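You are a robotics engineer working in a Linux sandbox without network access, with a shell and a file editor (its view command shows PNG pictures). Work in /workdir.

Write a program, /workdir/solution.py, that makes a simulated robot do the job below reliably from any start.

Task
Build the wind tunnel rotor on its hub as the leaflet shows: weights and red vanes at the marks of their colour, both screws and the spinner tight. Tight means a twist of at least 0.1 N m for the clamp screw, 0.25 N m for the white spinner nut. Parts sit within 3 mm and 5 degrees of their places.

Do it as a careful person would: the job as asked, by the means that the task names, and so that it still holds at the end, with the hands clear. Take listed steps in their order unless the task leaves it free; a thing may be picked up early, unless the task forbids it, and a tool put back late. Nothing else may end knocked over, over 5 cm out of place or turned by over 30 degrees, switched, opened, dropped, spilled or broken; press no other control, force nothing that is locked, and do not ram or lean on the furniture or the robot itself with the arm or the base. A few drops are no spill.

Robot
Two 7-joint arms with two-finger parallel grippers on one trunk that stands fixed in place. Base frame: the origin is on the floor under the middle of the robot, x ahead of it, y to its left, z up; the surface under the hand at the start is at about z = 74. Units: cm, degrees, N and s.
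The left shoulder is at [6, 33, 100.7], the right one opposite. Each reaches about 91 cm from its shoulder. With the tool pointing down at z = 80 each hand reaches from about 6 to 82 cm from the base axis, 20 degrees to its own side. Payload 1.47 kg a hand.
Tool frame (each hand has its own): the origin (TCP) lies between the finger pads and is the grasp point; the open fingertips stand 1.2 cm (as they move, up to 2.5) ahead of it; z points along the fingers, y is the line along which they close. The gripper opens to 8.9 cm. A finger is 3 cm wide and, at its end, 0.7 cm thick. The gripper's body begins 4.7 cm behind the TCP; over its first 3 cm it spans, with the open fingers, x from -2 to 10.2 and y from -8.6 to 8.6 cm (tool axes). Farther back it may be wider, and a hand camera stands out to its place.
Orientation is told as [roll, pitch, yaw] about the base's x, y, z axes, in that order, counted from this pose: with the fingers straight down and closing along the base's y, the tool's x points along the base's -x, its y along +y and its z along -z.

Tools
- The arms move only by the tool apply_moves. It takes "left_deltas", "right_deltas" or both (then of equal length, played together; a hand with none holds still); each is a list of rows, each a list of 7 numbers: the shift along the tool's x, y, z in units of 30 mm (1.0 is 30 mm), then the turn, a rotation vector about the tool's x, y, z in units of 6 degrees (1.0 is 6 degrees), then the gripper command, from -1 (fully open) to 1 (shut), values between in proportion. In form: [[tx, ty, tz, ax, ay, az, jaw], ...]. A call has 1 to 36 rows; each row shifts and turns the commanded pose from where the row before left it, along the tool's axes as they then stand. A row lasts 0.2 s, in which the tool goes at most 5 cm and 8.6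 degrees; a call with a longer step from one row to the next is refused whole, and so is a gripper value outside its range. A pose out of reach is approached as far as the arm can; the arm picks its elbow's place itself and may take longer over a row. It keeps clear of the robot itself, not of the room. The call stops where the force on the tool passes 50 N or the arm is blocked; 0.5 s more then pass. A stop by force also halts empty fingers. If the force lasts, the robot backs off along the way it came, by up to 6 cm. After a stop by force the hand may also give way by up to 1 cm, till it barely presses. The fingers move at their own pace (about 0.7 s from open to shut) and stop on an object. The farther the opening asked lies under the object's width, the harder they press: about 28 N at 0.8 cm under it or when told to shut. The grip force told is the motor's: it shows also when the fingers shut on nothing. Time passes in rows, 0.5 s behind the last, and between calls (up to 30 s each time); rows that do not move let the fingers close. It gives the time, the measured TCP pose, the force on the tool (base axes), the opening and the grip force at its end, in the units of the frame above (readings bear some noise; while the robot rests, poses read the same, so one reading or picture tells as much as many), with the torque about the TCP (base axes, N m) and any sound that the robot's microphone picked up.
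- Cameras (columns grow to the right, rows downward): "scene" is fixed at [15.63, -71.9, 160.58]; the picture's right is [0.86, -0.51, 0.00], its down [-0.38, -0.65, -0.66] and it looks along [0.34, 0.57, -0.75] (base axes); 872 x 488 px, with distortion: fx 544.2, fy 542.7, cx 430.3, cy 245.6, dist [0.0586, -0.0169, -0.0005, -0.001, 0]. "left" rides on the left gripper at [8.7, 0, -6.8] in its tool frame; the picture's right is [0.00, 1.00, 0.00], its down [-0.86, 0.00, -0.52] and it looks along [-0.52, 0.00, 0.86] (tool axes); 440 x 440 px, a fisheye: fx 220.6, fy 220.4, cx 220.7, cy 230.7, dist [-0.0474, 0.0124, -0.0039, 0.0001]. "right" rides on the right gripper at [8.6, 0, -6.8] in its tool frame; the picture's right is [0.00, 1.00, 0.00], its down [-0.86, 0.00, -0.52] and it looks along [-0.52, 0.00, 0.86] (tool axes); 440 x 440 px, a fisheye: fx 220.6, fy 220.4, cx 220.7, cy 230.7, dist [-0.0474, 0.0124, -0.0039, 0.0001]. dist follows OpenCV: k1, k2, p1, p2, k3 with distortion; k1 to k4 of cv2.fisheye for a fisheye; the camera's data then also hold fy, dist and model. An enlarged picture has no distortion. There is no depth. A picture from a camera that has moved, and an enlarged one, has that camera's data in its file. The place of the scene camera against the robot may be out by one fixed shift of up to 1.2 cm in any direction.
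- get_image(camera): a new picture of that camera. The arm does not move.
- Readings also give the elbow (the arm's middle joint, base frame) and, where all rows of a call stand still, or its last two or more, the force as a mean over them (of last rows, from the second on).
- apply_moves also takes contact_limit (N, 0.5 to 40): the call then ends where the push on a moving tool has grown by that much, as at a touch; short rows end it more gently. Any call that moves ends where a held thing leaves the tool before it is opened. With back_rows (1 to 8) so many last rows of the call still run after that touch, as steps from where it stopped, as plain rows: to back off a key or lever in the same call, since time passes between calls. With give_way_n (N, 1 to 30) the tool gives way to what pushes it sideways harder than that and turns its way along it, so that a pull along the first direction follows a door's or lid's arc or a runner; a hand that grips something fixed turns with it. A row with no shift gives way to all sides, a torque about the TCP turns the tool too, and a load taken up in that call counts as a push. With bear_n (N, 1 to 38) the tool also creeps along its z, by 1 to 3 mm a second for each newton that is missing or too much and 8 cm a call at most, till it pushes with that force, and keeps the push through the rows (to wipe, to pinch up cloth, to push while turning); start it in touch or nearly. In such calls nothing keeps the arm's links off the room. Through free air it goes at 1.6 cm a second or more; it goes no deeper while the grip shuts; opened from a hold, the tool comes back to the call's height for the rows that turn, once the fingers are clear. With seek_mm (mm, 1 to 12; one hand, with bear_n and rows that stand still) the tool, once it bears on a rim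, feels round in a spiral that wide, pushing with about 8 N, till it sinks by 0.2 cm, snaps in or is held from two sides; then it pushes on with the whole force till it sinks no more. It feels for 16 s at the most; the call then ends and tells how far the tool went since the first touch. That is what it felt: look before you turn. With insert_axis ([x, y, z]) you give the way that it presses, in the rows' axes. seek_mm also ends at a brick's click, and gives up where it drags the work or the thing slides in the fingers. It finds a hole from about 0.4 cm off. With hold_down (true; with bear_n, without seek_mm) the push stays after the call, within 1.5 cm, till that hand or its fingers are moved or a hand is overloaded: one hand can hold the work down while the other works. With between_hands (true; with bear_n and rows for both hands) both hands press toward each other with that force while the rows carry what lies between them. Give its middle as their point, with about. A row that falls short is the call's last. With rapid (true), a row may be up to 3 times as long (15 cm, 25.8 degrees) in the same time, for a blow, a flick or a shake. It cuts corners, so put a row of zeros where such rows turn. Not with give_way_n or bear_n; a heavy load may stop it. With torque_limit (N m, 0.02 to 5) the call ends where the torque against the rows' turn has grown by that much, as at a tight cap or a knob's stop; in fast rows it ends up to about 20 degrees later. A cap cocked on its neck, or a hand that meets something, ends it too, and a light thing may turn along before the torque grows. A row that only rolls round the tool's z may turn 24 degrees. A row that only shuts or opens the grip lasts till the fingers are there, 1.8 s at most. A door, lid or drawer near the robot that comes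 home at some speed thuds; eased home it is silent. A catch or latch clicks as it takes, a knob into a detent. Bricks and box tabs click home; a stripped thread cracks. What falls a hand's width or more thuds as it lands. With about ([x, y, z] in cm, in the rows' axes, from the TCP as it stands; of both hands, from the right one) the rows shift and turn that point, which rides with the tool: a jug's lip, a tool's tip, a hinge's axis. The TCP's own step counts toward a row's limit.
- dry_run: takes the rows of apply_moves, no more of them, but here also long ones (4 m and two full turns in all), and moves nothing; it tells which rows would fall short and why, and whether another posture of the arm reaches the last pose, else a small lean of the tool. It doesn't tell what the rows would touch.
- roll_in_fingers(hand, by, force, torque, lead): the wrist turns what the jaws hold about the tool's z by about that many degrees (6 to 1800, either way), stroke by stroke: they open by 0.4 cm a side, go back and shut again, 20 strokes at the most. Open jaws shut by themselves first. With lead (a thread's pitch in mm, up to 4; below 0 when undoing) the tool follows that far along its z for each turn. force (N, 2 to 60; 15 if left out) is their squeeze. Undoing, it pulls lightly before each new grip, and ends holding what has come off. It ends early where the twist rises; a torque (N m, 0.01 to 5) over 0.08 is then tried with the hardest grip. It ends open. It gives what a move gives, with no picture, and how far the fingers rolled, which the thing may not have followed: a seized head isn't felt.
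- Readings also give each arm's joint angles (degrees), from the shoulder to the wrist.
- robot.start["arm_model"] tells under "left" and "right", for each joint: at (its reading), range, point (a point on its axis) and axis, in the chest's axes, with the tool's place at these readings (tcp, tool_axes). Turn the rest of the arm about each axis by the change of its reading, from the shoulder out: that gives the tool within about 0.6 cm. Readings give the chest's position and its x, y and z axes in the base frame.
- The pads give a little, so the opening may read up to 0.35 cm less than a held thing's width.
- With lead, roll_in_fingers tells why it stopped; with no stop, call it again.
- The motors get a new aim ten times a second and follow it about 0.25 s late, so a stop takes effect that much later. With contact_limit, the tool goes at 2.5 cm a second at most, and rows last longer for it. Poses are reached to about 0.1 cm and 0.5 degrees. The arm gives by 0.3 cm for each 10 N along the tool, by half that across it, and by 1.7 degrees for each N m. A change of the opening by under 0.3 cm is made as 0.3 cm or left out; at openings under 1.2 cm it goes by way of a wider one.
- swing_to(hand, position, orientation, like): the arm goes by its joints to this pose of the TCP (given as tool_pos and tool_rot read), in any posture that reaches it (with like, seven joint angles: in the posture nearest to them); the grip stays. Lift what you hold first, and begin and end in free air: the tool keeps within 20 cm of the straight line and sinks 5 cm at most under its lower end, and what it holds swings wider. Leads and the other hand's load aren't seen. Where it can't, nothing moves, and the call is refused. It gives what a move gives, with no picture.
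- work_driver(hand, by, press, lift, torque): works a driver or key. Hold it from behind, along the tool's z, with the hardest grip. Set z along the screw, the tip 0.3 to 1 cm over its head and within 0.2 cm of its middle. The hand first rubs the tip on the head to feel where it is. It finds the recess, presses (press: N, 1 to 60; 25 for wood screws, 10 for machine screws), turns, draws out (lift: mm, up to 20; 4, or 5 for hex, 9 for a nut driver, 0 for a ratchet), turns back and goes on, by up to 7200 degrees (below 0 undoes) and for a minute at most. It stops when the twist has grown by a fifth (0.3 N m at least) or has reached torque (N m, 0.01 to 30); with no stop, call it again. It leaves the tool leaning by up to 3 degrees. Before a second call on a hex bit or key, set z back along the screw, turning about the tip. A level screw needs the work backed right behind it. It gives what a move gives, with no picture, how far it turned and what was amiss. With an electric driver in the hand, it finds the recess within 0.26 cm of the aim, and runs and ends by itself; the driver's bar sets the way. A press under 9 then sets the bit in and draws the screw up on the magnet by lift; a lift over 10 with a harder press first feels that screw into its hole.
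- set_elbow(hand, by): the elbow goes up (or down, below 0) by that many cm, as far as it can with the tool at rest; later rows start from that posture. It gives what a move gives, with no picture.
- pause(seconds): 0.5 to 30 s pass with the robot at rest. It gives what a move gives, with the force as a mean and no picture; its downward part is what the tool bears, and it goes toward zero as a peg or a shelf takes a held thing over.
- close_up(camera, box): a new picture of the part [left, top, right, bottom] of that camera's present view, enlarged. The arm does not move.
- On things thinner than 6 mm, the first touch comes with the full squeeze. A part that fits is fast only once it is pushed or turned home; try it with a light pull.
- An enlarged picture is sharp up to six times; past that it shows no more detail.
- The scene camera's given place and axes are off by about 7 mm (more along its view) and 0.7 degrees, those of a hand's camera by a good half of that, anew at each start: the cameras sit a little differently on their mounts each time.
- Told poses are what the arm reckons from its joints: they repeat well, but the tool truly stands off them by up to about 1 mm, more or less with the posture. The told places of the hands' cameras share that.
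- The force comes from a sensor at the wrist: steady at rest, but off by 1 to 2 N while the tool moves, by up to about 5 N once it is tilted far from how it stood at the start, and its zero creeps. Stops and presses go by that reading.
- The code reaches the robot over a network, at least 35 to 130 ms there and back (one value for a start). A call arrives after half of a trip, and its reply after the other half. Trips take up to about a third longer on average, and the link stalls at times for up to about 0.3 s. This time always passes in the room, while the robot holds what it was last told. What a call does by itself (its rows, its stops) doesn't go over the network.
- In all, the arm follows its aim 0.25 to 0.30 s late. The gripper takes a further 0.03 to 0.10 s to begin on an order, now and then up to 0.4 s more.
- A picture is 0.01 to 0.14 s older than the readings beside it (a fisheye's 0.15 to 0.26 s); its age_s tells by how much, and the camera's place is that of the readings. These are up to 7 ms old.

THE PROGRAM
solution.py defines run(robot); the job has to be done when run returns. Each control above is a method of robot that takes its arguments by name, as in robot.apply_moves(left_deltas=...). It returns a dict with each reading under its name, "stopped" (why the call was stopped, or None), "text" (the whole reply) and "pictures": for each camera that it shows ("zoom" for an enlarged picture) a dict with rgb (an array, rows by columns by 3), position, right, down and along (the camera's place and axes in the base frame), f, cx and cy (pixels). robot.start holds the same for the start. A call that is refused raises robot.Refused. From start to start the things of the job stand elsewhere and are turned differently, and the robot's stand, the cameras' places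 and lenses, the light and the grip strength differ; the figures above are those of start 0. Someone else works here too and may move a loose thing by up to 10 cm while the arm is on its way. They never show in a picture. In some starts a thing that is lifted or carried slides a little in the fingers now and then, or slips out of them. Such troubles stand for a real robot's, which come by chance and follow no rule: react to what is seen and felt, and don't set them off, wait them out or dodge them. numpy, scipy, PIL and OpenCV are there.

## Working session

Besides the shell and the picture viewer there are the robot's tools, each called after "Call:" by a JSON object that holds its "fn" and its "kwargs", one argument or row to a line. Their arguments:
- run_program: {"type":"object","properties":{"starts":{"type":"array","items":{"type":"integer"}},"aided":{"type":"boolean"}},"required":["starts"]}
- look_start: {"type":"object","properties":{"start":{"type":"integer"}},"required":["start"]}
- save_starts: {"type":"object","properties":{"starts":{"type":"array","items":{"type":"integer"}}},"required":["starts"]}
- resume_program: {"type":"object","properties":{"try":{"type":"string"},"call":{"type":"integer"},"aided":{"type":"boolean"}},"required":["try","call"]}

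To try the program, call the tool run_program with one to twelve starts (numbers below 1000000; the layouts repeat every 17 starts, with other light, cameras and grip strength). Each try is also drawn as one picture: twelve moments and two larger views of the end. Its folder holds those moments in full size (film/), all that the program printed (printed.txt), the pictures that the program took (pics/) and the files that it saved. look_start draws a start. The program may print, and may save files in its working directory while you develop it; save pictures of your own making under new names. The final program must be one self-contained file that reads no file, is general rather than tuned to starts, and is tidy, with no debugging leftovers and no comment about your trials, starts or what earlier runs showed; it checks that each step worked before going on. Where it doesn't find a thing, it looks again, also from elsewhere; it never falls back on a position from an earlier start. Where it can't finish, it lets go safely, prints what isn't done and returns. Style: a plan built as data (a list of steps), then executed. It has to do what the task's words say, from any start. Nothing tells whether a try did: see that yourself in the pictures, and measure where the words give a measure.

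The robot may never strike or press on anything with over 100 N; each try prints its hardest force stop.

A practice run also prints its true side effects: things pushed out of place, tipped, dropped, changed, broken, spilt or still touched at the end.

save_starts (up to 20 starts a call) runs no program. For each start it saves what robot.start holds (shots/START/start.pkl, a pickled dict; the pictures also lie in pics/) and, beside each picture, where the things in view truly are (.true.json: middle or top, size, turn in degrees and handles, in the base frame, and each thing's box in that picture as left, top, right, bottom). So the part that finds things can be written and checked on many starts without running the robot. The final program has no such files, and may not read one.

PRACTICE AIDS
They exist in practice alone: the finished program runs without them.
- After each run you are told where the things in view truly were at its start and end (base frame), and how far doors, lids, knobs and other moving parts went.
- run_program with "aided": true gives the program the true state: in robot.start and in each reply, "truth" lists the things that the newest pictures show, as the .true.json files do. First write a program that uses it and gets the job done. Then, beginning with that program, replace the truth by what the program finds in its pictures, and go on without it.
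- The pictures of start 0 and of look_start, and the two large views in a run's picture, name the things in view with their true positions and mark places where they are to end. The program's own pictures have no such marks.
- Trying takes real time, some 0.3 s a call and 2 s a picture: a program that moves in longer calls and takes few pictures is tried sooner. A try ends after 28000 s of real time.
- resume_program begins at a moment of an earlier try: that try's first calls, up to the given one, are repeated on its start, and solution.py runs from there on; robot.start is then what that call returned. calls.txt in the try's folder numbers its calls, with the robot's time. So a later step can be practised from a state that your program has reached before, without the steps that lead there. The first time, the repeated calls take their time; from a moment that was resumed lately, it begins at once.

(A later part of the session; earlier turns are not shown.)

```bash
cd /workdir && ls . src exp runs && wc -l src/* exp/* && cat src/10_core.py
```

```text
.:
__pycache__
ba0.pkl
ba0.py
base0.py
build.sh
data
dev.py
exp
fitshape.py
fv.py
meas.py
meas2.py
mont.py
mos2.py
mosaic.py
pics
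runs
sh.py
shots
solution.py
src
start0
t1.py
t2.py
t3.py
t4.py
t5.py
t6.py
t7.py
t7.sh
t8.py
t9.py
v

exp:
common.py
geo1.py
mot1.py
phys1.py
stock.py
surv1.py

runs:
001_start0
003_start0
004_start0
005_start0
006_start0
006_start1
006_start10
006_start11
006_start2
006_start3
006_start4
006_start5
006_start6
006_start7
006_start8
006_start9
007_start12
007_start13
007_start14
007_start15
007_start16
008_start0
009_start0
010_start0

src:
10_core.py
20_fit.py
25_models.py
27_world.py
28_kinds.py
30_arm.py
40_find.py
45_grips.py
50_cell.py
  210 src/10_core.py
  247 src/20_fit.py
   80 src/25_models.py
  103 src/27_world.py
   44 src/28_kinds.py
  182 src/30_arm.py
  163 src/40_find.py
   71 src/45_grips.py
  172 src/50_cell.py
   57 exp/common.py
   39 exp/geo1.py
   50 exp/mot1.py
   59 exp/phys1.py
    6 exp/stock.py
   30 exp/surv1.py
 1513 total
import contextlib
import functools
import itertools
import math
from collections import namedtuple

import cv2
import numpy as np
from scipy import ndimage
from scipy.optimize import least_squares
from scipy.spatial import ConvexHull
from scipy.spatial.transform import Rotation

# ---------------------------------------------------------------- geometry
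# Lengths are in cm, angles in degrees. A pose is a 4 x 4 matrix.

DOWN = np.diag([-1.0, 1.0, -1.0])      # the tool's axes at orientation [0, 0, 0]
EX, EY, EZ = np.eye(3)


def unit(v):
    v = np.asarray(v, float)
    return v / max(np.linalg.norm(v), 1e-12)


def norm(v):
    return float(np.linalg.norm(v))


def wrap(angle, period=360.0):
    return (angle + period / 2) % period - period / 2


def heading(v):
    return math.degrees(math.atan2(v[1], v[0]))


def ray(angle, length=1.0):
    a = math.radians(angle)
    return np.array([math.cos(a) * length, math.sin(a) * length, 0.0])


def rotm(rotvec):
    """The matrix of a rotation vector given in degrees."""
    return cv2.Rodrigues(np.radians(np.asarray(rotvec, float)))[0]


def rotv(matrix):
    return Rotation.from_matrix(matrix[:3, :3]).as_rotvec(degrees=True)


def pose(p=(0, 0, 0), r=None):
    m = np.eye(4)
    m[:3, 3] = p
    if r is not None:
        m[:3, :3] = r
    return m


def shift(x=0.0, y=0.0, z=0.0):
    return pose((x, y, z))


def turn(x=0.0, y=0.0, z=0.0):
    return pose(r=rotm((x, y, z)))


def inv(m):
    return pose(-m[:3, :3].T @ m[:3, 3], m[:3, :3].T)


def put(m, points):
    return np.asarray(points, float) @ m[:3, :3].T + m[:3, 3]


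def moved(m, step):
    return pose(m[:3, 3] + step, m[:3, :3])


def upright(p, yaw):
    """The tool pointing straight down; its camera stands on the side yaw + 180."""
    return pose(p, rotm((0, 0, yaw)) @ DOWN)


def tilt_of(m, axis=EZ):
    return math.degrees(math.acos(np.clip(m[:3, 2] @ axis, -1, 1)))


def yaw_of(m):
    return heading(m[:3, 0])


def align(a, b):
    """The smallest rotation that takes direction a to direction b."""
    a, b = unit(a), unit(b)
    axis = np.cross(a, b)
    return rotm(unit(axis) * math.degrees(math.atan2(norm(axis), a @ b)))


def gap(a, b):
    """Distance and angle between two poses."""
    return norm(a[:3, 3] - b[:3, 3]), norm(rotv(a[:3, :3].T @ b[:3, :3]))


def between(a, b, share):
    return pose(a[:3, 3] * (1 - share) + b[:3, 3] * share, a[:3, :3] @ rotm(rotv(inv(a) @ b) * share))


class Trouble(Exception):
    """A step did not work out."""


class Lost(Trouble):
    """A thing is not where it was taken to be."""


# -------------------------------------------------------------- kinematics

class Chain:
    """An arm's joints, for judging reach and for choosing which way to turn the wrist."""

    def __init__(self, model, chest):
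        self.at = np.array(model["at"], float)
        self.limits = np.array(model["range"], float)
        self.points = put(chest, model["point"])
        self.axes = np.array([unit(chest[:3, :3] @ a) for a in model["axis"]])
        axes = Rotation.from_matrix(np.array(model["tool_axes"]).T).as_matrix()
        self.tool = chest @ pose(model["tcp"], axes)
        self.shoulder = self.points[0]
        self.sense = self.axes[0][2]

    def forward(self, q):
        """The tool's pose, and a point and the axis of each joint."""
        r, t = np.eye(3), np.zeros(3)
        points, axes = np.empty((7, 3)), np.empty((7, 3))
        for i in range(7):
            points[i], axes[i] = r @ self.points[i] + t, r @ self.axes[i]
            r = rotm(axes[i] * (q[i] - self.at[i])) @ r
            t = points[i] - r @ self.points[i]
        return pose(t, r) @ self.tool, points, axes

    def solve(self, goal, margin=6.0):
        """Joint angles for this pose with the elbow up, or None if it is out of easy reach."""
        to = goal[:3, 3] - 20 * goal[:3, 2] - self.shoulder
        if norm(to) > 74:
            return None
        q = np.array([self.sense * heading(to), 10, 0, 95, 0, 70, 0], float)
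        rest = np.array([0, 0, 1.0, 0, 0.15, 0, 0])
        for step in range(40):
            now, points, axes = self.forward(q)
            if step == 0:
                x = now[:3, :3].T @ align(goal[:3, 2], now[:3, 2]) @ goal[:3, 0]
                q[6] += heading(x) * np.sign(axes[6] @ now[:3, 2])
                continue
            error = np.r_[(goal[:3, 3] - now[:3, 3]) / 30,
                          np.radians(rotv(goal[:3, :3] @ now[:3, :3].T))]
            jac = np.vstack([np.cross(axes, now[:3, 3] - points).T / 30, axes.T])
            back = jac.T @ np.linalg.inv(jac @ jac.T + 2e-4 * np.eye(6))
            pull = (np.eye(7) - back @ jac) @ (-rest * q) * (0.5 if step < 12 else 0)
            change = np.degrees(back @ error) + pull
            q += change * min(1.0, 25 / max(np.abs(change).max(), 1e-9))
            q[3] = min(q[3], 172.0)
            if step > 12 and norm(error) < 1e-3:
                q[6] = wrap(q[6])
                inside = (q[:6] > self.limits[:6, 0] + margin) & (q[:6] < self.limits[:6, 1] - margin)
                return q if inside.all() and q[3] < 168 else None
        return None


# ----------------------------------------------------------------- cameras

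class View:
    """An enlarged picture with the place and the lens of its camera."""

    def __init__(self, picture, fix=None):
        self.rgb = picture["rgb"]
        axes = np.column_stack([picture["right"], picture["down"], picture["along"]])
        self.told = pose(picture["position"], Rotation.from_matrix(axes).as_matrix())
        self.f = np.array([picture["f"], picture.get("fy", picture["f"])], float)
        self.centre = np.array([picture["cx"], picture["cy"]], float)
        self.size = np.array(self.rgb.shape[1::-1])
        self.balance = np.ones(3, np.float32)
        self.channels = {}
        self.fingers = []
        self.correct(np.eye(4) if fix is None else fix)

    def correct(self, fix):
        self.pose = self.told @ fix
        self.eye = self.pose[:3, 3]

    def project(self, points, camera=None):
        camera = self.pose if camera is None else camera
        c = (np.asarray(points, float) - camera[:3, 3]) @ camera[:3, :3]
        return c[..., :2] / np.maximum(c[..., 2:], 0.3) * self.f + self.centre

    def rays(self, pixels):
        xy = (np.asarray(pixels, float) - self.centre) / self.f
        c = np.concatenate([xy, np.ones_like(xy[..., :1])], -1) @ self.pose[:3, :3].T
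        return c / np.linalg.norm(c, axis=-1, keepdims=True)

    def at_height(self, pixels, z):
        d = self.rays(pixels)
        return self.eye + d * (z - self.eye[2]) / np.minimum(d[..., 2:], -1e-3)

    def scale(self, point):
        """Pixels per cm at a point."""
        return self.f[0] / max((point - self.eye) @ self.pose[:3, 2], 2.0)

    def shows(self, pixels, border=0):
        return ((pixels >= border) & (pixels <= self.size - 1 - border)).all(-1)
```

```bash
cd /workdir && cat src/20_fit.py src/25_models.py
```

```text
# ------------------------------------------------------------------ shapes
# A shape is a list of convex pieces, each given by its corners.

def box(x0, x1, y0, y1, z0, z1):
    return np.array(list(itertools.product((x0, x1), (y0, y1), (z0, z1))), float)


def soft_box(x0, x1, y0, y1, z0, z1, edge):
    """A box with rounded edges."""
    ball = np.array([unit(v) for v in itertools.product((-1, 0, 1), repeat=3) if any(v)])
    core = box(x0 + edge, x1 - edge, y0 + edge, y1 - edge, z0 + edge, z1 - edge)
    outward = np.sign(core - core.mean(0))
    return np.vstack([c + edge * ball[(ball * s >= 0).all(1)] for c, s in zip(core, outward)])


def lathe(*profile, sides=32):
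    """A body of revolution about z, from (radius, z) pairs."""
    circle = np.array([ray(360 * k / sides) for k in range(sides)])
    return np.vstack([circle * r + z * EZ for r, z in profile])


def hull_of(pixels):
    return cv2.convexHull(pixels.astype(np.float32), returnPoints=False)[:, 0]


def depth_inside(polygon, pixels):
    """How far each pixel lies inside a convex polygon; below 0 outside."""
    edges = np.roll(polygon, -1, 0) - polygon
    out = np.c_[edges[:, 1], -edges[:, 0]] / np.maximum(np.linalg.norm(edges, axis=1), 1e-9)[:, None]
    return ((polygon * out).sum(1) - pixels @ out.T).min(1)


def silhouette(view, pieces, scale=1.0):
    """The mask of these pieces (in the base frame) in a view."""
    mask = np.zeros(np.round(view.size[::-1] * scale).astype(int), np.uint8)
    for piece in pieces:
        pixels = np.clip((view.project(piece) + 0.5) * scale - 0.5, -4000, 4000)
        cv2.fillConvexPoly(mask, np.round(pixels[hull_of(pixels)] * 16).astype(np.int32), 1, shift=4)
    return mask


def placed(where, shape):
    return [put(where, piece) for piece in shape]


def outline(view, shape, where, spacing):
    """Points on a shape's outline (in its own frame) and their outward normals in the picture."""
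    polygons, points, normals, owner = [], [], [], []
    for i, piece in enumerate(shape):
        pixels = view.project(put(where, piece))
        ring = hull_of(pixels)
        polygons.append(pixels[ring])
        ring = np.r_[ring, ring[0]]
        edges = np.diff(pixels[ring], axis=0)
        lengths = np.maximum(np.linalg.norm(edges, axis=1), 1e-9)
        way = np.r_[0, np.cumsum(lengths)]
        at = np.arange(spacing / 2, way[-1], max(spacing, way[-1] / 600))
        k = np.searchsorted(way, at) - 1
        share = ((at - way[k]) / lengths[k])[:, None]
        points.append(piece[ring[k]] * (1 - share) + piece[ring[k + 1]] * share)
        normals.append(np.c_[edges[k, 1], -edges[k, 0]] / lengths[k, None])
        owner.append(np.full(len(k), i))
    points, normals, owner = np.vstack(points), np.vstack(normals), np.concatenate(owner)
    beside = view.project(put(where, points)) + 1.5 * normals
    free = np.ones(len(points), bool)
    for i, polygon in enumerate(polygons):
        if len(shape) > 1 and len(polygon) > 2:
            free &= (owner == i) | (depth_inside(polygon, beside) < 0)
    return points[free], normals[free]


def sample(image, pixels):
    pixels = np.asarray(pixels, np.float32)
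    grid = pixels if pixels.ndim == 3 else pixels[None]
    values = cv2.remap(image, grid[..., 0], grid[..., 1], cv2.INTER_LINEAR,
                       borderMode=cv2.BORDER_REPLICATE)
    return values if pixels.ndim == 3 else values[0]


# ----------------------------------------------------------------- colours

def ramp(x, low, high):
    return np.clip((x - low) / (high - low), 0, 1)


def white_balance(views):
    """The gains that make the bench grey in these views of one camera."""
    colours = []
    for view in views:
        small = cv2.resize(view.rgb, (110, 110), interpolation=cv2.INTER_AREA).astype(np.float32)
        grey = small.mean(-1)
        even = cv2.morphologyEx(grey, cv2.MORPH_GRADIENT, np.ones((5, 5))) < 0.1 * grey + 1
        colours.append(np.median(small[even & (grey > 0.65 * np.percentile(grey[even], 90))], 0))
    return np.median([c[1] / c for c in colours], 0).astype(np.float32)


# How much a pixel is of each colour, from its redness r and blueness b (logarithms of
# their ratio to green) and from its lightness against the bench's.
COLOURS = {
    "red": lambda r, b, light: ramp(r, 0.2, 0.75) * ramp(b + 0.3 * r, -0.12, 0.0),
    "orange": lambda r, b, light: ramp(r, 0.3, 0.52) * ramp(b + 0.3 * r, 0.0, -0.1),
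    "green": lambda r, b, light: ramp(r, -0.1, -0.42) * ramp(b, 0.05, -0.05),
    "blue": lambda r, b, light: ramp(b - r, 0.3, 0.95),
    "yellow": lambda r, b, light: ramp(b + 1.7 * np.abs(r), -0.02, -0.2) * ramp(light, 0.1, 0.2),
    "wood": lambda r, b, light: (ramp(r - b, 0.1, 0.32) * ramp(r, 0.5, 0.38)
                                 * ramp(b + 1.7 * r, -0.2, -0.05) * ramp(b + 0.3 * r, 0.0, -0.05)),
    "steel": lambda r, b, light: ramp(b - r / 2, 0.025, 0.14) * ramp(b - r, 0.5, 0.35),
    "white": lambda r, b, light: ramp(b - r / 2, 0.02, 0.06) * ramp(b - r, 0.4, 0.3) * ramp(light, 0.45, 0.65),
    "black": lambda r, b, light: (ramp(light - 1.5 * np.clip(b, 0, 0.12), 0.65, 0.25)
                                  * ramp(r - b, 0.3, 0.05) * ramp(b - r, 0.5, 0.3)),
    "vivid": lambda r, b, light: ramp(np.abs(r - b + 0.15), 0.1, 0.9),
    "not bench": lambda r, b, light: 1 - ramp(np.hypot(r, b), 0.11, 0.06) * ramp(light, 0.42, 0.6),
}


def channel(view, name):
    """An image in which things of this colour are high.

    "any" keeps all three colours. "metal" is what glints or is darker than its surroundings.
    """
    if not view.channels:
        rgb = cv2.GaussianBlur(view.rgb.astype(np.float32), (0, 0), 0.8) * view.balance
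        r, g, b = cv2.split(np.log(rgb + 12))
        r, b, light = r - g, b - g, rgb.mean(-1)
        bench = light[(np.hypot(r, b) < 0.04) & (light > 70) & (light < 240)]
        level = np.percentile(bench, 60) if len(bench) > 3000 else 170.0
        view.channels = {"any": rgb / 200, "tints": (r, b, light / float(level))}
    if name == "metal" and name not in view.channels:
        light = view.channels["tints"][2]
        side = 2 * int(view.scale(view.at_height(view.size / 2, BENCH))) + 1
        around = cv2.morphologyEx(light, cv2.MORPH_CLOSE, np.ones((side, side)))
        view.channels[name] = np.maximum(ramp(light / (around + 0.01), 0.85, 0.6), channel(view, "white"))
    elif name not in view.channels:
        view.channels[name] = COLOURS[name](*view.channels["tints"]).astype(np.float32)
    return view.channels[name]


# ---------------------------------------------------------- fitting shapes

def edge_strength(view, colour, pixels, normals, offsets):
    """How sharply the colour falls off along each normal, at each offset."""
    profile = sample(channel(view, colour), pixels[:, None] + normals[:, None] * offsets[None, :, None])
    slope = -ndimage.gaussian_filter1d(profile, 1.6, axis=1, order=1) * 8
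    return np.linalg.norm(slope, axis=2) if slope.ndim == 3 else slope


def visible_outline(view, shape, where, hidden):
    spacing = float(np.clip(0.12 * view.scale(where[:3, 3]), 3, 6))
    points, normals = outline(view, shape, where, spacing)
    pixels = view.project(put(where, points))
    keep = view.shows(pixels, 3)
    if hidden is not None and keep.any():
        keep &= sample(hidden, pixels) == 0
    return points[keep], pixels[keep], normals[keep]


def best_shift(view, traces, reach):
    """The shift in the picture, within reach pixels, at which these outlines meet most edges."""
    step = max(1.0, reach / 22)
    line = np.arange(-reach, reach + step / 2, step)
    shifts = np.stack(np.meshgrid(line, line), -1).reshape(-1, 2)
    total = np.zeros(len(shifts))
    thin = max(1, sum(len(t[2]) for t in traces) // 150)
    for colour, _, pixels, normals in traces:
        image = cv2.GaussianBlur(channel(view, colour), (0, 0), step * 0.6)
        at = pixels[::thin, None] + shifts[None]
        across = normals[::thin, None] * (1 + step * 0.7)
        fall = sample(image, at - across) - sample(image, at + across)
        fall = np.linalg.norm(fall, axis=2) if fall.ndim == 3 else fall
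        total += np.tanh(np.maximum(fall, 0) / 0.2).sum(0)
    return shifts[np.argmax(total * (1 - 0.1 * (shifts ** 2).sum(1) / reach ** 2))]


def find_edges(view, colour, pixels, normals, reach):
    """The nearest clear edge along each normal, and whether there is one."""
    offsets = np.arange(-reach - 3, reach + 3.1, 0.5)
    strength = edge_strength(view, colour, pixels, normals, offsets)
    before, here, after = strength[:, 4:-6], strength[:, 5:-5], strength[:, 6:-4]
    offsets = offsets[5:-5]
    merit = np.where((here >= before) & (here >= after), np.sqrt(np.maximum(here, 0)), 0)
    k = np.argmax(merit * np.exp(-0.6 * (offsets / reach) ** 2), 1)
    i = np.arange(len(k))
    bend = np.minimum(before[i, k] - 2 * here[i, k] + after[i, k], -1e-6)
    offset = offsets[k] + 0.25 * np.clip((before[i, k] - after[i, k]) / bend, -1, 1)
    return pixels + normals * offset[:, None], merit[i, k] ** 2 > 0.055


def fit(views, features, guess, freedom, reach=0.3, search=0.0, hide=(), axes=None, arm=None):
    """Moves a model till its outlines lie on the edges in the views.

    features: (shape, colour) pairs. freedom: how far the guess may be off along and about
    the axes (the base's unless given). hide: pieces behind which the outline is not used.
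    With arm, the mount of its camera is corrected as well.
    Returns the pose and the share of the outline that was found.
    """
    axes = np.eye(3) if axes is None else axes
    spread = np.r_[freedom, (0.5, 0.5, 0.7, 0.5, 0.5, 0.5) if arm else np.zeros(6)]
    free = np.flatnonzero(spread)
    x = np.zeros(12)
    if arm:
        x[6:] = np.r_[arm.fix[:3, 3], rotv(arm.fix)]
    masks = [cv2.dilate(silhouette(v, [*hide, *v.fingers]), np.ones((7, 7), np.uint8)) for v in views]

    def unpack(x):
        where = pose(guess[:3, 3] + axes @ x[:3], rotm(axes @ x[3:6]) @ guess[:3, :3])
        return where, pose(x[6:9], rotm(x[9:]))

    def misses(x, matches):
        where, fix = unpack(x)
        return np.concatenate([
            ((v.project(put(where, points), v.told @ fix if arm else None) - edges) * normals).sum(1) / scale
            for v, scale, points, edges, normals in matches])

    stages = ([search] if search else []) + [reach, reach * 0.7, reach * 0.45, reach * 0.3, 0.06]
    for stage, span in enumerate(stages):
        where, matches, count = unpack(x)[0], [], 0
        for view, mask in zip(views, masks):
            scale = view.scale(where[:3, 3])
            traces = [(colour, *visible_outline(view, shape, where, mask)) for shape, colour in features]
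            traces = [t for t in traces if len(t[1])]
            searching = search and stage == 0 and traces
            offset = best_shift(view, traces, span * scale) if searching else None
            for colour, points, pixels, normals in traces:
                count += len(points)
                if searching:
                    matches.append((view, scale, points, pixels + offset, normals))
                else:
                    edges, ok = find_edges(view, colour, pixels, normals, max(span * scale, 2.0))
                    matches.append((view, scale, points[ok], edges[ok], normals[ok]))
        if sum(len(m[2]) for m in matches) < 6:
            return guess, 0.0
        noise = np.concatenate([np.full(len(m[2]), max(span / 4, 0.025, 0.6 / m[1])) for m in matches])
        for _ in range(3):
            miss = misses(x, matches)
            jac = np.array([(misses(x + 1e-3 * np.eye(12)[k], matches) - miss) / 1e-3 for k in free])
            weight = 0.2 / (noise ** 2 + miss ** 2)
            prior = 1 / spread[free] ** 2
            if len(free):
                x[free] -= np.linalg.solve((jac * weight) @ jac.T + np.diag(prior),
                                           jac @ (weight * miss) + prior * x[free])
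        if arm:
            arm.fix = unpack(x)[1]
            for view in views:
                view.correct(arm.fix)
    return unpack(x)[0], float((np.abs(misses(x, matches)) < 2.4 * noise).sum() / count)


# ------------------------------------------------------------------ models

BENCH = 74.0
FULL_OPENING = 8.87


def tip_of(opening):
    """How far the fingertips stand ahead of the TCP."""
    return math.sqrt(5.47 ** 2 - (opening / 2 - 0.85) ** 2) - 2.93


def finger_pieces(opening):
    """Both fingers with their links, in the tool's frame."""
    t, y = tip_of(opening), opening / 2
    one = [box(-1.55, 1.55, y, y + 0.7, t - 4.0, t),
           box(-0.8, 0.8, y, y + 1.35, t - 4.6, t - 0.9),
           np.vstack([box(-1.45, 1.45, y + 0.3, y + 1.7, t - 4.1, t - 4.1),
                      box(-1.45, 1.45, 0.75 * y + 0.3, y + 2.0, -4.7, -4.7),
                      box(-0.8, 0.8, y + 2, 5.35 + 0.74 * y, -4.7 - 0.55 * y, -3.5 - 0.7 * y)])]
    return one + [piece * (1, -1, 1) for piece in one]


PALM = box(-2.3, 2.4, -5.1, 5.1, -8, -4.7)
HAND_BODY = [np.vstack([box(-2.3, 2.3, -5.1, 5.1, -4.7, -4.7), box(-3.8, 3.8, -4.8, 4.8, -15, -15)]),
             box(-5.8, -3.0, -2.2, 2.2, -12, -8),
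             np.vstack([box(7.3, 11, -1.3, 1.3, -9.9, -6.4), box(3, 4, -0.6, 0.6, -13, -11.5)]),
             lathe((4.6, -15), (5.0, -28), sides=8)]

HUB_HEIGHT = 6.6
BOLT_CIRCLE, SOCKET_CIRCLE = 3.6, 6.8
SHAFT_TOP, POST_HEIGHT = 7.9, 1.4
SHAFT = [lathe((0.77, 0), (0.77, 6.35), (0.5, 6.55)), lathe((0.5, 6.5), (0.5, SHAFT_TOP))]
POST = lathe((0.62, 0), (0.62, POST_HEIGHT), sides=12)
HUB_BODY = lathe((8.4, -2.4), (8.4, 0), sides=48)
HUB_RINGS = [ray(22.5 + 90 * k, BOLT_CIRCLE) for k in range(4)]
RED_MARKS = [box(s * 5.51, s * 8.1, u * 0.757, u * 1.542, 0, 0) for s in (1, -1) for u in (1, -1)]
HUB_MARKS = [([lathe((1.234, 0)) + p for p in HUB_RINGS], "vivid"), (RED_MARKS, "red")]


def blade_pieces():
    stations = ((1.2, 0.5, 0.45), (1.78, 0.62, 0.42), (2.47, 0.9, 0.33), (3.8, 1.91, 0.3),
                (4.84, 1.92, 0.3), (8.36, 1.64, 0.17), (9.29, 1.39, 0.13), (9.81, 0.92, 0.08))
    a = np.radians(np.arange(0, 360, 22.5))
    cuts = [put(shift(x, 0, 0.7) @ turn(x=blade_twist(x)), np.c_[0 * a, c * np.cos(a), t * np.sin(a)])
            for x, c, t in stations]
    return [np.vstack(cuts[:2]), np.vstack(cuts[1:3]), np.vstack(cuts[2:])]


def blade_twist(x):
    return 38.3 - 2.76 * (x - 1.3)


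# A vane's origin is under the middle of its root block; x runs to the tip.
BLOCK = soft_box(-1.2, 1.2, -0.9, 0.9, 0, 1.38, 0.07)
TENON = np.vstack([box(-0.9, 0.9, -0.5, 0.5, -1.66, 0), box(-0.75, 0.75, -0.35, 0.35, -1.81, 0)])
BLADE = blade_pieces()
VANE = [BLOCK, TENON, *BLADE]

# Round parts have their origin in the middle of their foot.
WEIGHT = [lathe((0.6, 0), (0.7, 0.1), (0.7, 2.7), (0.6, 2.8))]
PIN = [lathe((0.45, 0), (0.6, 0.18), (0.6, 4.22), (0.45, 4.4))]
SHANK, HEAD = 1.2, 0.5
SCREW = [lathe((0.22, 0), (0.29, 0.08), (0.29, SHANK)),
         lathe((0.5, SHANK), (0.54, SHANK + 0.05), (0.54, SHANK + HEAD - 0.15), (0.42, SHANK + HEAD))]
DISC_THICKNESS = 0.35
DISC = [lathe((7.8, 0), (7.8, DISC_THICKNESS), sides=64), lathe((1.9, DISC_THICKNESS), (1.9, 2.0), (1.8, 2.1))]
YELLOW_RING = [lathe((2.6, 0), (2.7, 0.1), (2.7, 1.7), (2.6, 1.8))]
GREEN_RING = [lathe((2.6, 0), (2.7, 0.1), (2.7, 1.1), (2.6, 1.2))]
SPINNER = [lathe((2.72, 0), (2.72, 1.6)),
           lathe((2.6, 1.6), (2.3, 3.0), (1.8, 4.1), (1.0, 5.1), (0.15, 5.6))]

TRAY_HEIGHT = 1.5
TRAY = [soft_box(-8.4, 8.4, -4.2, 4.2, 0, TRAY_HEIGHT, 0.05)]
RACK_HEIGHT = 2.6
RACK = [soft_box(-1.7, 1.7, -16.8, 16.8, 0, RACK_HEIGHT, 0.05), box(1.7, 8.0, -16.8, 16.8, 0, 0.4)]
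RACK_SLOTS = [shift(0, 4.2 * (k - 3.5), RACK_HEIGHT) for k in range(8)]
STAND_HEIGHT = 7.0
STAND = [box(-3.4, 3.4, -5.2, 5.2, 0, STAND_HEIGHT)]
```

```bash
cd /workdir && cat src/27_world.py src/28_kinds.py src/30_arm.py
```

```text
# ------------------------------------------------------- things, clearance

def planes_of(piece):
    return np.unique(np.round(ConvexHull(piece).equations, 3), axis=0)


def skin(pieces, spacing, extra=0.0):
    """Points all over these pieces; the fourth column is the extra room that each asks for."""
    points = []
    for piece in pieces:
        for a, b, c in piece[ConvexHull(piece).simplices]:
            n = math.ceil(max(norm(b - a), norm(c - a), norm(c - b)) / spacing)
            u, v = np.array([(i, j) for i in range(n + 1) for j in range(n + 1 - i)]).T / n
            points.append(a + np.outer(u, b - a) + np.outer(v, c - a))
    points = np.vstack([*pieces, *points])
    points = points[np.unique(np.round(points / (0.7 * spacing)), axis=0, return_index=True)[1]]
    return np.c_[points, np.full(len(points), extra)]


def carried(where, points):
    return np.c_[put(where, points[:, :3]), points[:, 3]]


@functools.lru_cache(maxsize=None)
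def hand_skin(opening):
    p = finger_pieces(opening)
    return np.vstack([skin(p[0:2] + p[3:5], 0.45), skin([p[2], p[5]], 0.9, 0.25), skin(HAND_BODY, 1.3, 0.45)])


class Kind:
    """A sort of thing.

    colour: what it is spotted by. features: the (shape, colour) pairs that its pose is fitted
    by. rests: the (roll, pitch) angles at which it can lie. mark: the part of it that shows
    its colour, if not the whole.
    """

    def __init__(self, name, shape, colour, features=None, rests=((0, 0),), mark=None, round_=False):
        self.name, self.shape, self.colour, self.round = name, shape, colour, round_
        self.features = features or [(shape, colour)]
        self.mark = mark or shape
        self.spot = (np.vstack(self.mark).min(0) + np.vstack(self.mark).max(0)) / 2
        self.doubt = 0.12
        self.corners = np.vstack(shape)
        self.middle = (self.corners.min(0) + self.corners.max(0)) / 2
        self.radius = float(np.linalg.norm(self.corners - self.middle, axis=1).max())
        self.solids = [(planes_of(p), p.min(0), p.max(0)) for p in shape]
        self.rests = [self.settled(turn(y=pitch) @ turn(x=roll)) for roll, pitch in rests]

    def settled(self, where, floor=BENCH):
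        """This pose, raised or lowered till the thing stands on the floor given."""
        return moved(where, (floor - put(where, self.corners)[:, 2].min()) * EZ)

    def skin(self):
        return skin(self.shape, 0.4 + self.radius / 20)


class Thing:
    """A thing at its place."""

    def __init__(self, kind, where, quality=1.0):
        self.kind, self.where, self.quality = kind, where, quality
        self.fitted = False

    @property
    def middle(self):
        return put(self.where, self.kind.middle)

    @property
    def pieces(self):
        return placed(self.where, self.kind.shape)

    def distance(self, points, most):
        """The least distance from these points to the thing, told up to most."""
        span = most + points[:, 3].max()
        near = points[np.linalg.norm(points[:, :3] - self.middle, axis=1) < self.kind.radius + span]
        local = put(inv(self.where), near[:, :3])
        for planes, low, high in self.kind.solids if len(near) else ():
            k = ((local > low - span) & (local < high + span)).all(1)
            if k.any():
                most = min(most, ((local[k] @ planes[:, :3].T + planes[:, 3]).max(1) - near[k, 3]).min())
        return float(most)


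def clearance(things, points, poses, most=1.0, enough=-9.0, floor=-np.inf):
    """The least distance from the things and the floor to points carried through the poses.

    The search ends as soon as it falls under enough.
    """
    middles = [thing.middle for thing in things]
    for where in poses:
        world = carried(where, points)
        low, high = (world[:, :3] - world[:, 3:]).min(0), (world[:, :3] + world[:, 3:]).max(0)
        most = min(most, low[2] - floor)
        for thing, middle in zip(things, middles):
            if most >= enough and norm(middle - np.clip(middle, low, high)) < thing.kind.radius + most:
                most = thing.distance(world, most)
        if most < enough:
            break
    return most


def circle(radius, x=0.0, y=0.0, z=0.0):
    return lathe((radius, z)) + (x, y, 0)


STANDING_OR_LYING = ((0, 0), (0, 90))
VANE_RESTS = ((-75.5, -3.1), (-12, 14), (120, 0), (165, 5))
HUB = Kind("hub", [HUB_BODY, put(turn(z=-22.5), box(-7.5, 7.5, -7.5, 7.5, -HUB_HEIGHT, -5.0)),
                   lathe((5.5, -5.4), (5.5, -2.4), sides=12), *SHAFT,
                   *(POST + ray(a, BOLT_CIRCLE) for a in (67.5, 247.5))], "steel", HUB_MARKS)
LEAFLET = Kind("leaflet", [np.array([(x, y, z) for y in (-21.1, 21.1) for x, z in ((0, 0), (14.3, 26.3), (18.7, 0))])],
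               "white", mark=[box(0, 6, -21, 21, 0, 0)])
TRAY_HOLES = {"weight": [(x, -2.1, 0.8) for x in (-6.3, -2.1, 2.1, 6.3)],
              "pin": [(x, 2.1, 0.7) for x in (-6.3, -2.1)], "screw": [(x, 2.1, 0.38) for x in (2.1, 6.3)]}
TRAY_KIND = Kind("tray", TRAY, "wood", [(TRAY, "wood"), (
    [circle(r, x, y, TRAY_HEIGHT) for holes in TRAY_HOLES.values() for x, y, r in holes], "any")])
RACK_KIND = Kind("rack", RACK, "not bench", [(RACK, "wood"), ([box(-1.7, 1.7, -16.8, 16.8, 2.6, 2.6)], "any")])
DRIVER_BODY = soft_box(-2.1, 2.1, -2.1, 2.1, 4.9, 15.9, 0.5)
IN_STAND = shift(z=STAND_HEIGHT)
STAND_KIND = Kind("stand", STAND, "wood", [(STAND, "wood"), (placed(IN_STAND, [DRIVER_BODY]), "orange")])
DRIVER = Kind("driver", [DRIVER_BODY], "orange", mark=[box(-2.1, 2.1, -2.1, 2.1, 15.9, 15.9)])
BLUE_WEIGHT = Kind("blue weight", WEIGHT, "blue", rests=STANDING_OR_LYING, round_=True)
BRASS_WEIGHT = Kind("brass weight", WEIGHT, "yellow", rests=STANDING_OR_LYING, round_=True)
DOWEL = Kind("dowel pin", PIN, "white", [(PIN, "any"), ([circle(0.5, z=4.4)], "white")],
             mark=[circle(0.5, z=4.4)], round_=True)
RED_VANE = Kind("red vane", VANE, "red", rests=VANE_RESTS)
BLACK_VANE = Kind("black vane", VANE, "black", rests=VANE_RESTS)
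DISC_HOLES = [circle(r, s * x, s * y, 0.2) for s in (1, -1) for r, x, y in ((0.38, 3.6, 0), (0.7, 0, 3.6))]
CLAMP = Kind("clamp disc", DISC, "white", [(DISC, "steel"), (DISC_HOLES, "any")], round_=True)
CLAMP_SCREW = Kind("screw", SCREW, "metal", [(SCREW, "any")], rests=((0, 79),), round_=True)
YELLOW = Kind("yellow ring", YELLOW_RING, "yellow", round_=True)
GREEN = Kind("green ring", GREEN_RING, "green", round_=True)
NUT = Kind("spinner", SPINNER, "white", [(SPINNER, "any")], round_=True)


# The places in the tray and the rack where each sort of part is kept.
SLOTS = {kind: (TRAY_KIND, [shift(x, y, z) for x, y, _ in TRAY_HOLES[holes]])
         for kind, holes, z in ((BLUE_WEIGHT, "weight", 0.6), (BRASS_WEIGHT, "weight", 0.6), (DOWEL, "pin", 0.6),
                                (CLAMP_SCREW, "screw", 2.6 - SHANK - HEAD))}
SLOTS[RED_VANE] = SLOTS[BLACK_VANE] = (RACK_KIND, RACK_SLOTS)
LOOK_ALIKE_ENDS = (LEAFLET, TRAY_KIND, RACK_KIND, CLAMP_SCREW)
STOCK = ((LEAFLET, 1), (CLAMP, 1), (RACK_KIND, 1), (TRAY_KIND, 1), (YELLOW, 1), (GREEN, 1), (RED_VANE, 2),
         (BLACK_VANE, 6), (NUT, 1), (BLUE_WEIGHT, 2), (BRASS_WEIGHT, 2), (DOWEL, 2), (CLAMP_SCREW, 2))


# ------------------------------------------------------------------ an arm

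def line(start, goal, step=3.0):
    """The poses of a straight path, one for each row."""
    far, angle = gap(start, goal)
    n = max(1, math.ceil(max(far / step, angle / min(8.0, 3 * step + 1))))
    return [between(start, goal, k / n) for k in range(1, n + 1)]


class Arm:
    """One arm with its gripper and camera."""

    def __init__(self, robot, name):
        start = robot.start
        self.robot, self.name, self.reading = robot, name, start
        self.side = 1.0 if name == "left" else -1.0
        chest = pose(start["chest position"], np.array(start["chest axes"], float).T)
        self.chain = Chain(start["arm_model"][name], chest)
        self.home = upright((33, 45 * self.side, 114), 180 + 20 * self.side)
        self.aim, self.opening = self.pose, FULL_OPENING
        self.lens = start["pictures"][name]
        self.mount, self.fix = inv(self.pose) @ View(self.lens).told, np.eye(4)
        self.balance = np.ones(3, np.float32)
        self.hub = None                     # the hub's pose as this arm reckons it
        self.load, self.hold = None, None   # what it holds, and that thing's pose in the tool's frame

    def read(self, what):
        return np.array(self.reading[f"{self.name}_{what}"], float)

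    @property
    def pose(self):
        r = Rotation.from_euler("xyz", self.read("tool_rot"), degrees=True).as_matrix()
        return pose(self.read("tool_pos"), r @ DOWN)

    @property
    def width(self):
        return float(self.read("gripper_width"))

    @property
    def camera(self):
        """The camera's pose in the tool's frame."""
        return self.mount @ self.fix

    @property
    def skin(self):
        """Points on the hand and on its load, in the tool's frame."""
        hand = hand_skin(round(self.width, 1))
        return np.vstack([hand, carried(self.hold, self.load.kind.skin)]) if self.load else hand

    def bearing(self, point):
        return heading(np.asarray(point) - self.chain.shoulder)

    def posture(self, goal):
        """Joint angles for this pose if it is within easy reach, else None."""
        q = self.chain.solve(goal)
        return q if q is not None and abs(q[6]) < 160 else None

    def links(self, q):
        """Balls that cover the forearm and the wrist."""
        points = self.chain.forward(q)[1]
        return np.c_[np.linspace(points[3], points[5], 8), np.full(8, 6.0)]

    # Moving.

    def follow(self, path, **options):
        """Plays a list of poses. Returns why it was stopped, or None."""
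        jaw = float(np.clip(1 - 2 * self.opening / FULL_OPENING, -1, 1))
        for i in range(0, len(path), 36):
            part = path[i:i + 36]
            steps = [inv(a) @ b for a, b in zip([self.aim] + part, part)]
            rows = [[*map(float, step[:3, 3] / 3), *map(float, rotv(step) / 6), jaw] for step in steps]
            self.reading = self.robot.apply_moves(**{self.name + "_deltas": rows}, **options)
            self.aim = part[-1]
            if self.reading["stopped"]:
                self.aim = self.pose
                return self.reading["stopped"]
        return None

    def call(self, control, **arguments):
        """Runs one of the robot's own routines with this hand. Returns its report."""
        self.reading = getattr(self.robot, control)(hand=self.name, **arguments)
        self.aim = self.pose
        return self.reading["text"]

    def go(self, path, within=0.3):
        """Moves through free air, and corrects the end till it is within so many cm."""
        goal = path[-1]
        for _ in range(4):
            stopped = self.follow(path + [goal])
            if stopped:
                raise Trouble(f"the {self.name} arm was stopped: {stopped}")
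            far, angle = gap(self.pose, goal)
            self.aim = between(self.aim, self.pose, 1.0 if far > 0.2 or angle > 1 else 0.6)
            if far < within and angle < 0.4 + 4 * within:
                return
            path = line(self.aim, goal)
        if far > within + 0.3 or angle > 3:
            raise Trouble(f"the {self.name} arm fell {far:.1f} cm and {angle:.0f} degrees short")

    def move(self, goal, step=3.0, within=0.3):
        self.go(line(self.aim, goal, step), within)

    def feel(self, goal, force=4.0, step=0.25):
        """Moves toward the goal till it touches something. Returns how far short it ended."""
        way = unit(goal[:3, 3] - self.aim[:3, 3])
        self.follow(line(self.aim, goal, step) + [goal], contact_limit=force)
        return float((goal[:3, 3] - self.pose[:3, 3]) @ way)

    def grip(self, opening):
        self.opening = min(opening, FULL_OPENING)
        self.follow([self.aim] * 3)

    def glide(self, start, goal, step=3.0):
        """A straight path on which the wrist turns the way that its joints allow."""
        q0, q1 = self.read("joint angles"), self.chain.solve(goal, margin=0)
        if q1 is None:
            return line(start, goal, step)
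        e0, e1 = (rotv(inv(self.chain.forward(q)[0]) @ p) for q, p in ((q0, start), (q1, goal)))
        fine = [start]
        for s in np.linspace(0, 1, 13)[1:]:
            r = self.chain.forward(q0 + (q1 - q0) * s)[0][:3, :3] @ rotm(e0 + (e1 - e0) * s)
            fine += line(fine[-1], pose(start[:3, 3] * (1 - s) + goal[:3, 3] * s, r), 0.4)
        rows = [start]
        for here, after in zip(fine[1:], fine[2:]):
            far, angle = gap(rows[-1], after)
            if far > step or angle > 8.3:
                rows.append(here)
        return rows[1:] + [goal]

    def swing(self, goal):
        """Goes by the joints, into the posture that the plans count on."""
        q = self.posture(goal)
        if np.abs(q - self.read("joint angles")).max() > 15:
            angles = Rotation.from_matrix(goal[:3, :3] @ DOWN).as_euler("xyz", degrees=True)
            with contextlib.suppress(self.robot.Refused):
                self.call("swing_to", position=goal[:3, 3].tolist(), orientation=angles.tolist(), like=q.tolist())

    # Looking.

    def close_up(self, points, border=0.0):
        """An enlarged picture that holds these points and a border (cm) round them."""
        c = put(inv(self.pose @ self.camera), np.atleast_2d(points))
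        depth = np.maximum(c[:, 2:], 1.0)
        low, high = ((c[:, :2] - border) / depth).min(0), ((c[:, :2] + border) / depth).max(0)
        part = self.box_for(np.clip((low + high) / 2, -1.1, 1.1), np.clip((high - low).max() / 2, 0.165, 1.2))
        view = View(self.robot.close_up(camera=self.name, box=part)["pictures"]["zoom"], self.fix)
        view.balance = self.balance
        view.fingers = placed(view.told @ inv(self.mount), finger_pieces(self.width) + [PALM])
        return view

    def box_for(self, middle, half):
        """The part of the fisheye picture whose enlargement is this square of the image plane."""
        lens, s, one = self.lens, np.linspace(-1, 1, 9), np.ones(9)

        def side(x, y):
            xy = middle + half * np.c_[x, y]
            r = np.maximum(np.linalg.norm(xy, axis=1, keepdims=True), 1e-9)
            bent = sum(k * np.arctan(r) ** (2 * i + 1) for i, k in enumerate([1, *lens["dist"]]))
            return xy * bent / r * (lens["f"], lens["fy"]) + (lens["cx"], lens["cy"])
        low = np.array([side(-one, s)[:, 0].max(), side(s, -one)[:, 1].max()])
        high = np.array([side(one, s)[:, 0].min(), side(s, one)[:, 1].min()])
        centre, last = (low + high) / 2, np.array(lens["rgb"].shape[1::-1]) - 1
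        corners = np.clip([np.minimum(low, centre - 12), np.maximum(high, centre + 12)], 0, last)
        return [int(round(v)) for v in corners.ravel()]

    def viewpoints(self, target, toward, distance):
        """Tool poses that put the camera at this distance from the target, the likeliest first.

        toward is the wanted direction from the target to the camera.
        """
        bearing, choices = self.bearing(target), []
        leans = [(0, 0), *itertools.product((15, 30, 45), range(0, 360, 45))]
        for (lean, aside), spin in itertools.product(leans, range(-135, 136, 15)):
            r = rotm(ray(bearing + aside - 90, lean)) @ rotm((0, 0, bearing + 180 + spin)) @ DOWN
            for sight in (12, 22, 32):
                look = rotm((0, -sight, 0)) @ EZ
                miss = math.degrees(math.acos(np.clip(-(r @ look) @ unit(toward), -1, 1)))
                cost = miss + 0.4 * lean - 4 * (r[:, 0] @ self.aim[:3, 0])
                choices.append((cost, pose(target - r @ (self.camera[:3, 3] + look * distance), r)))
        return [where for _, where in sorted(choices, key=lambda c: c[0])]
```

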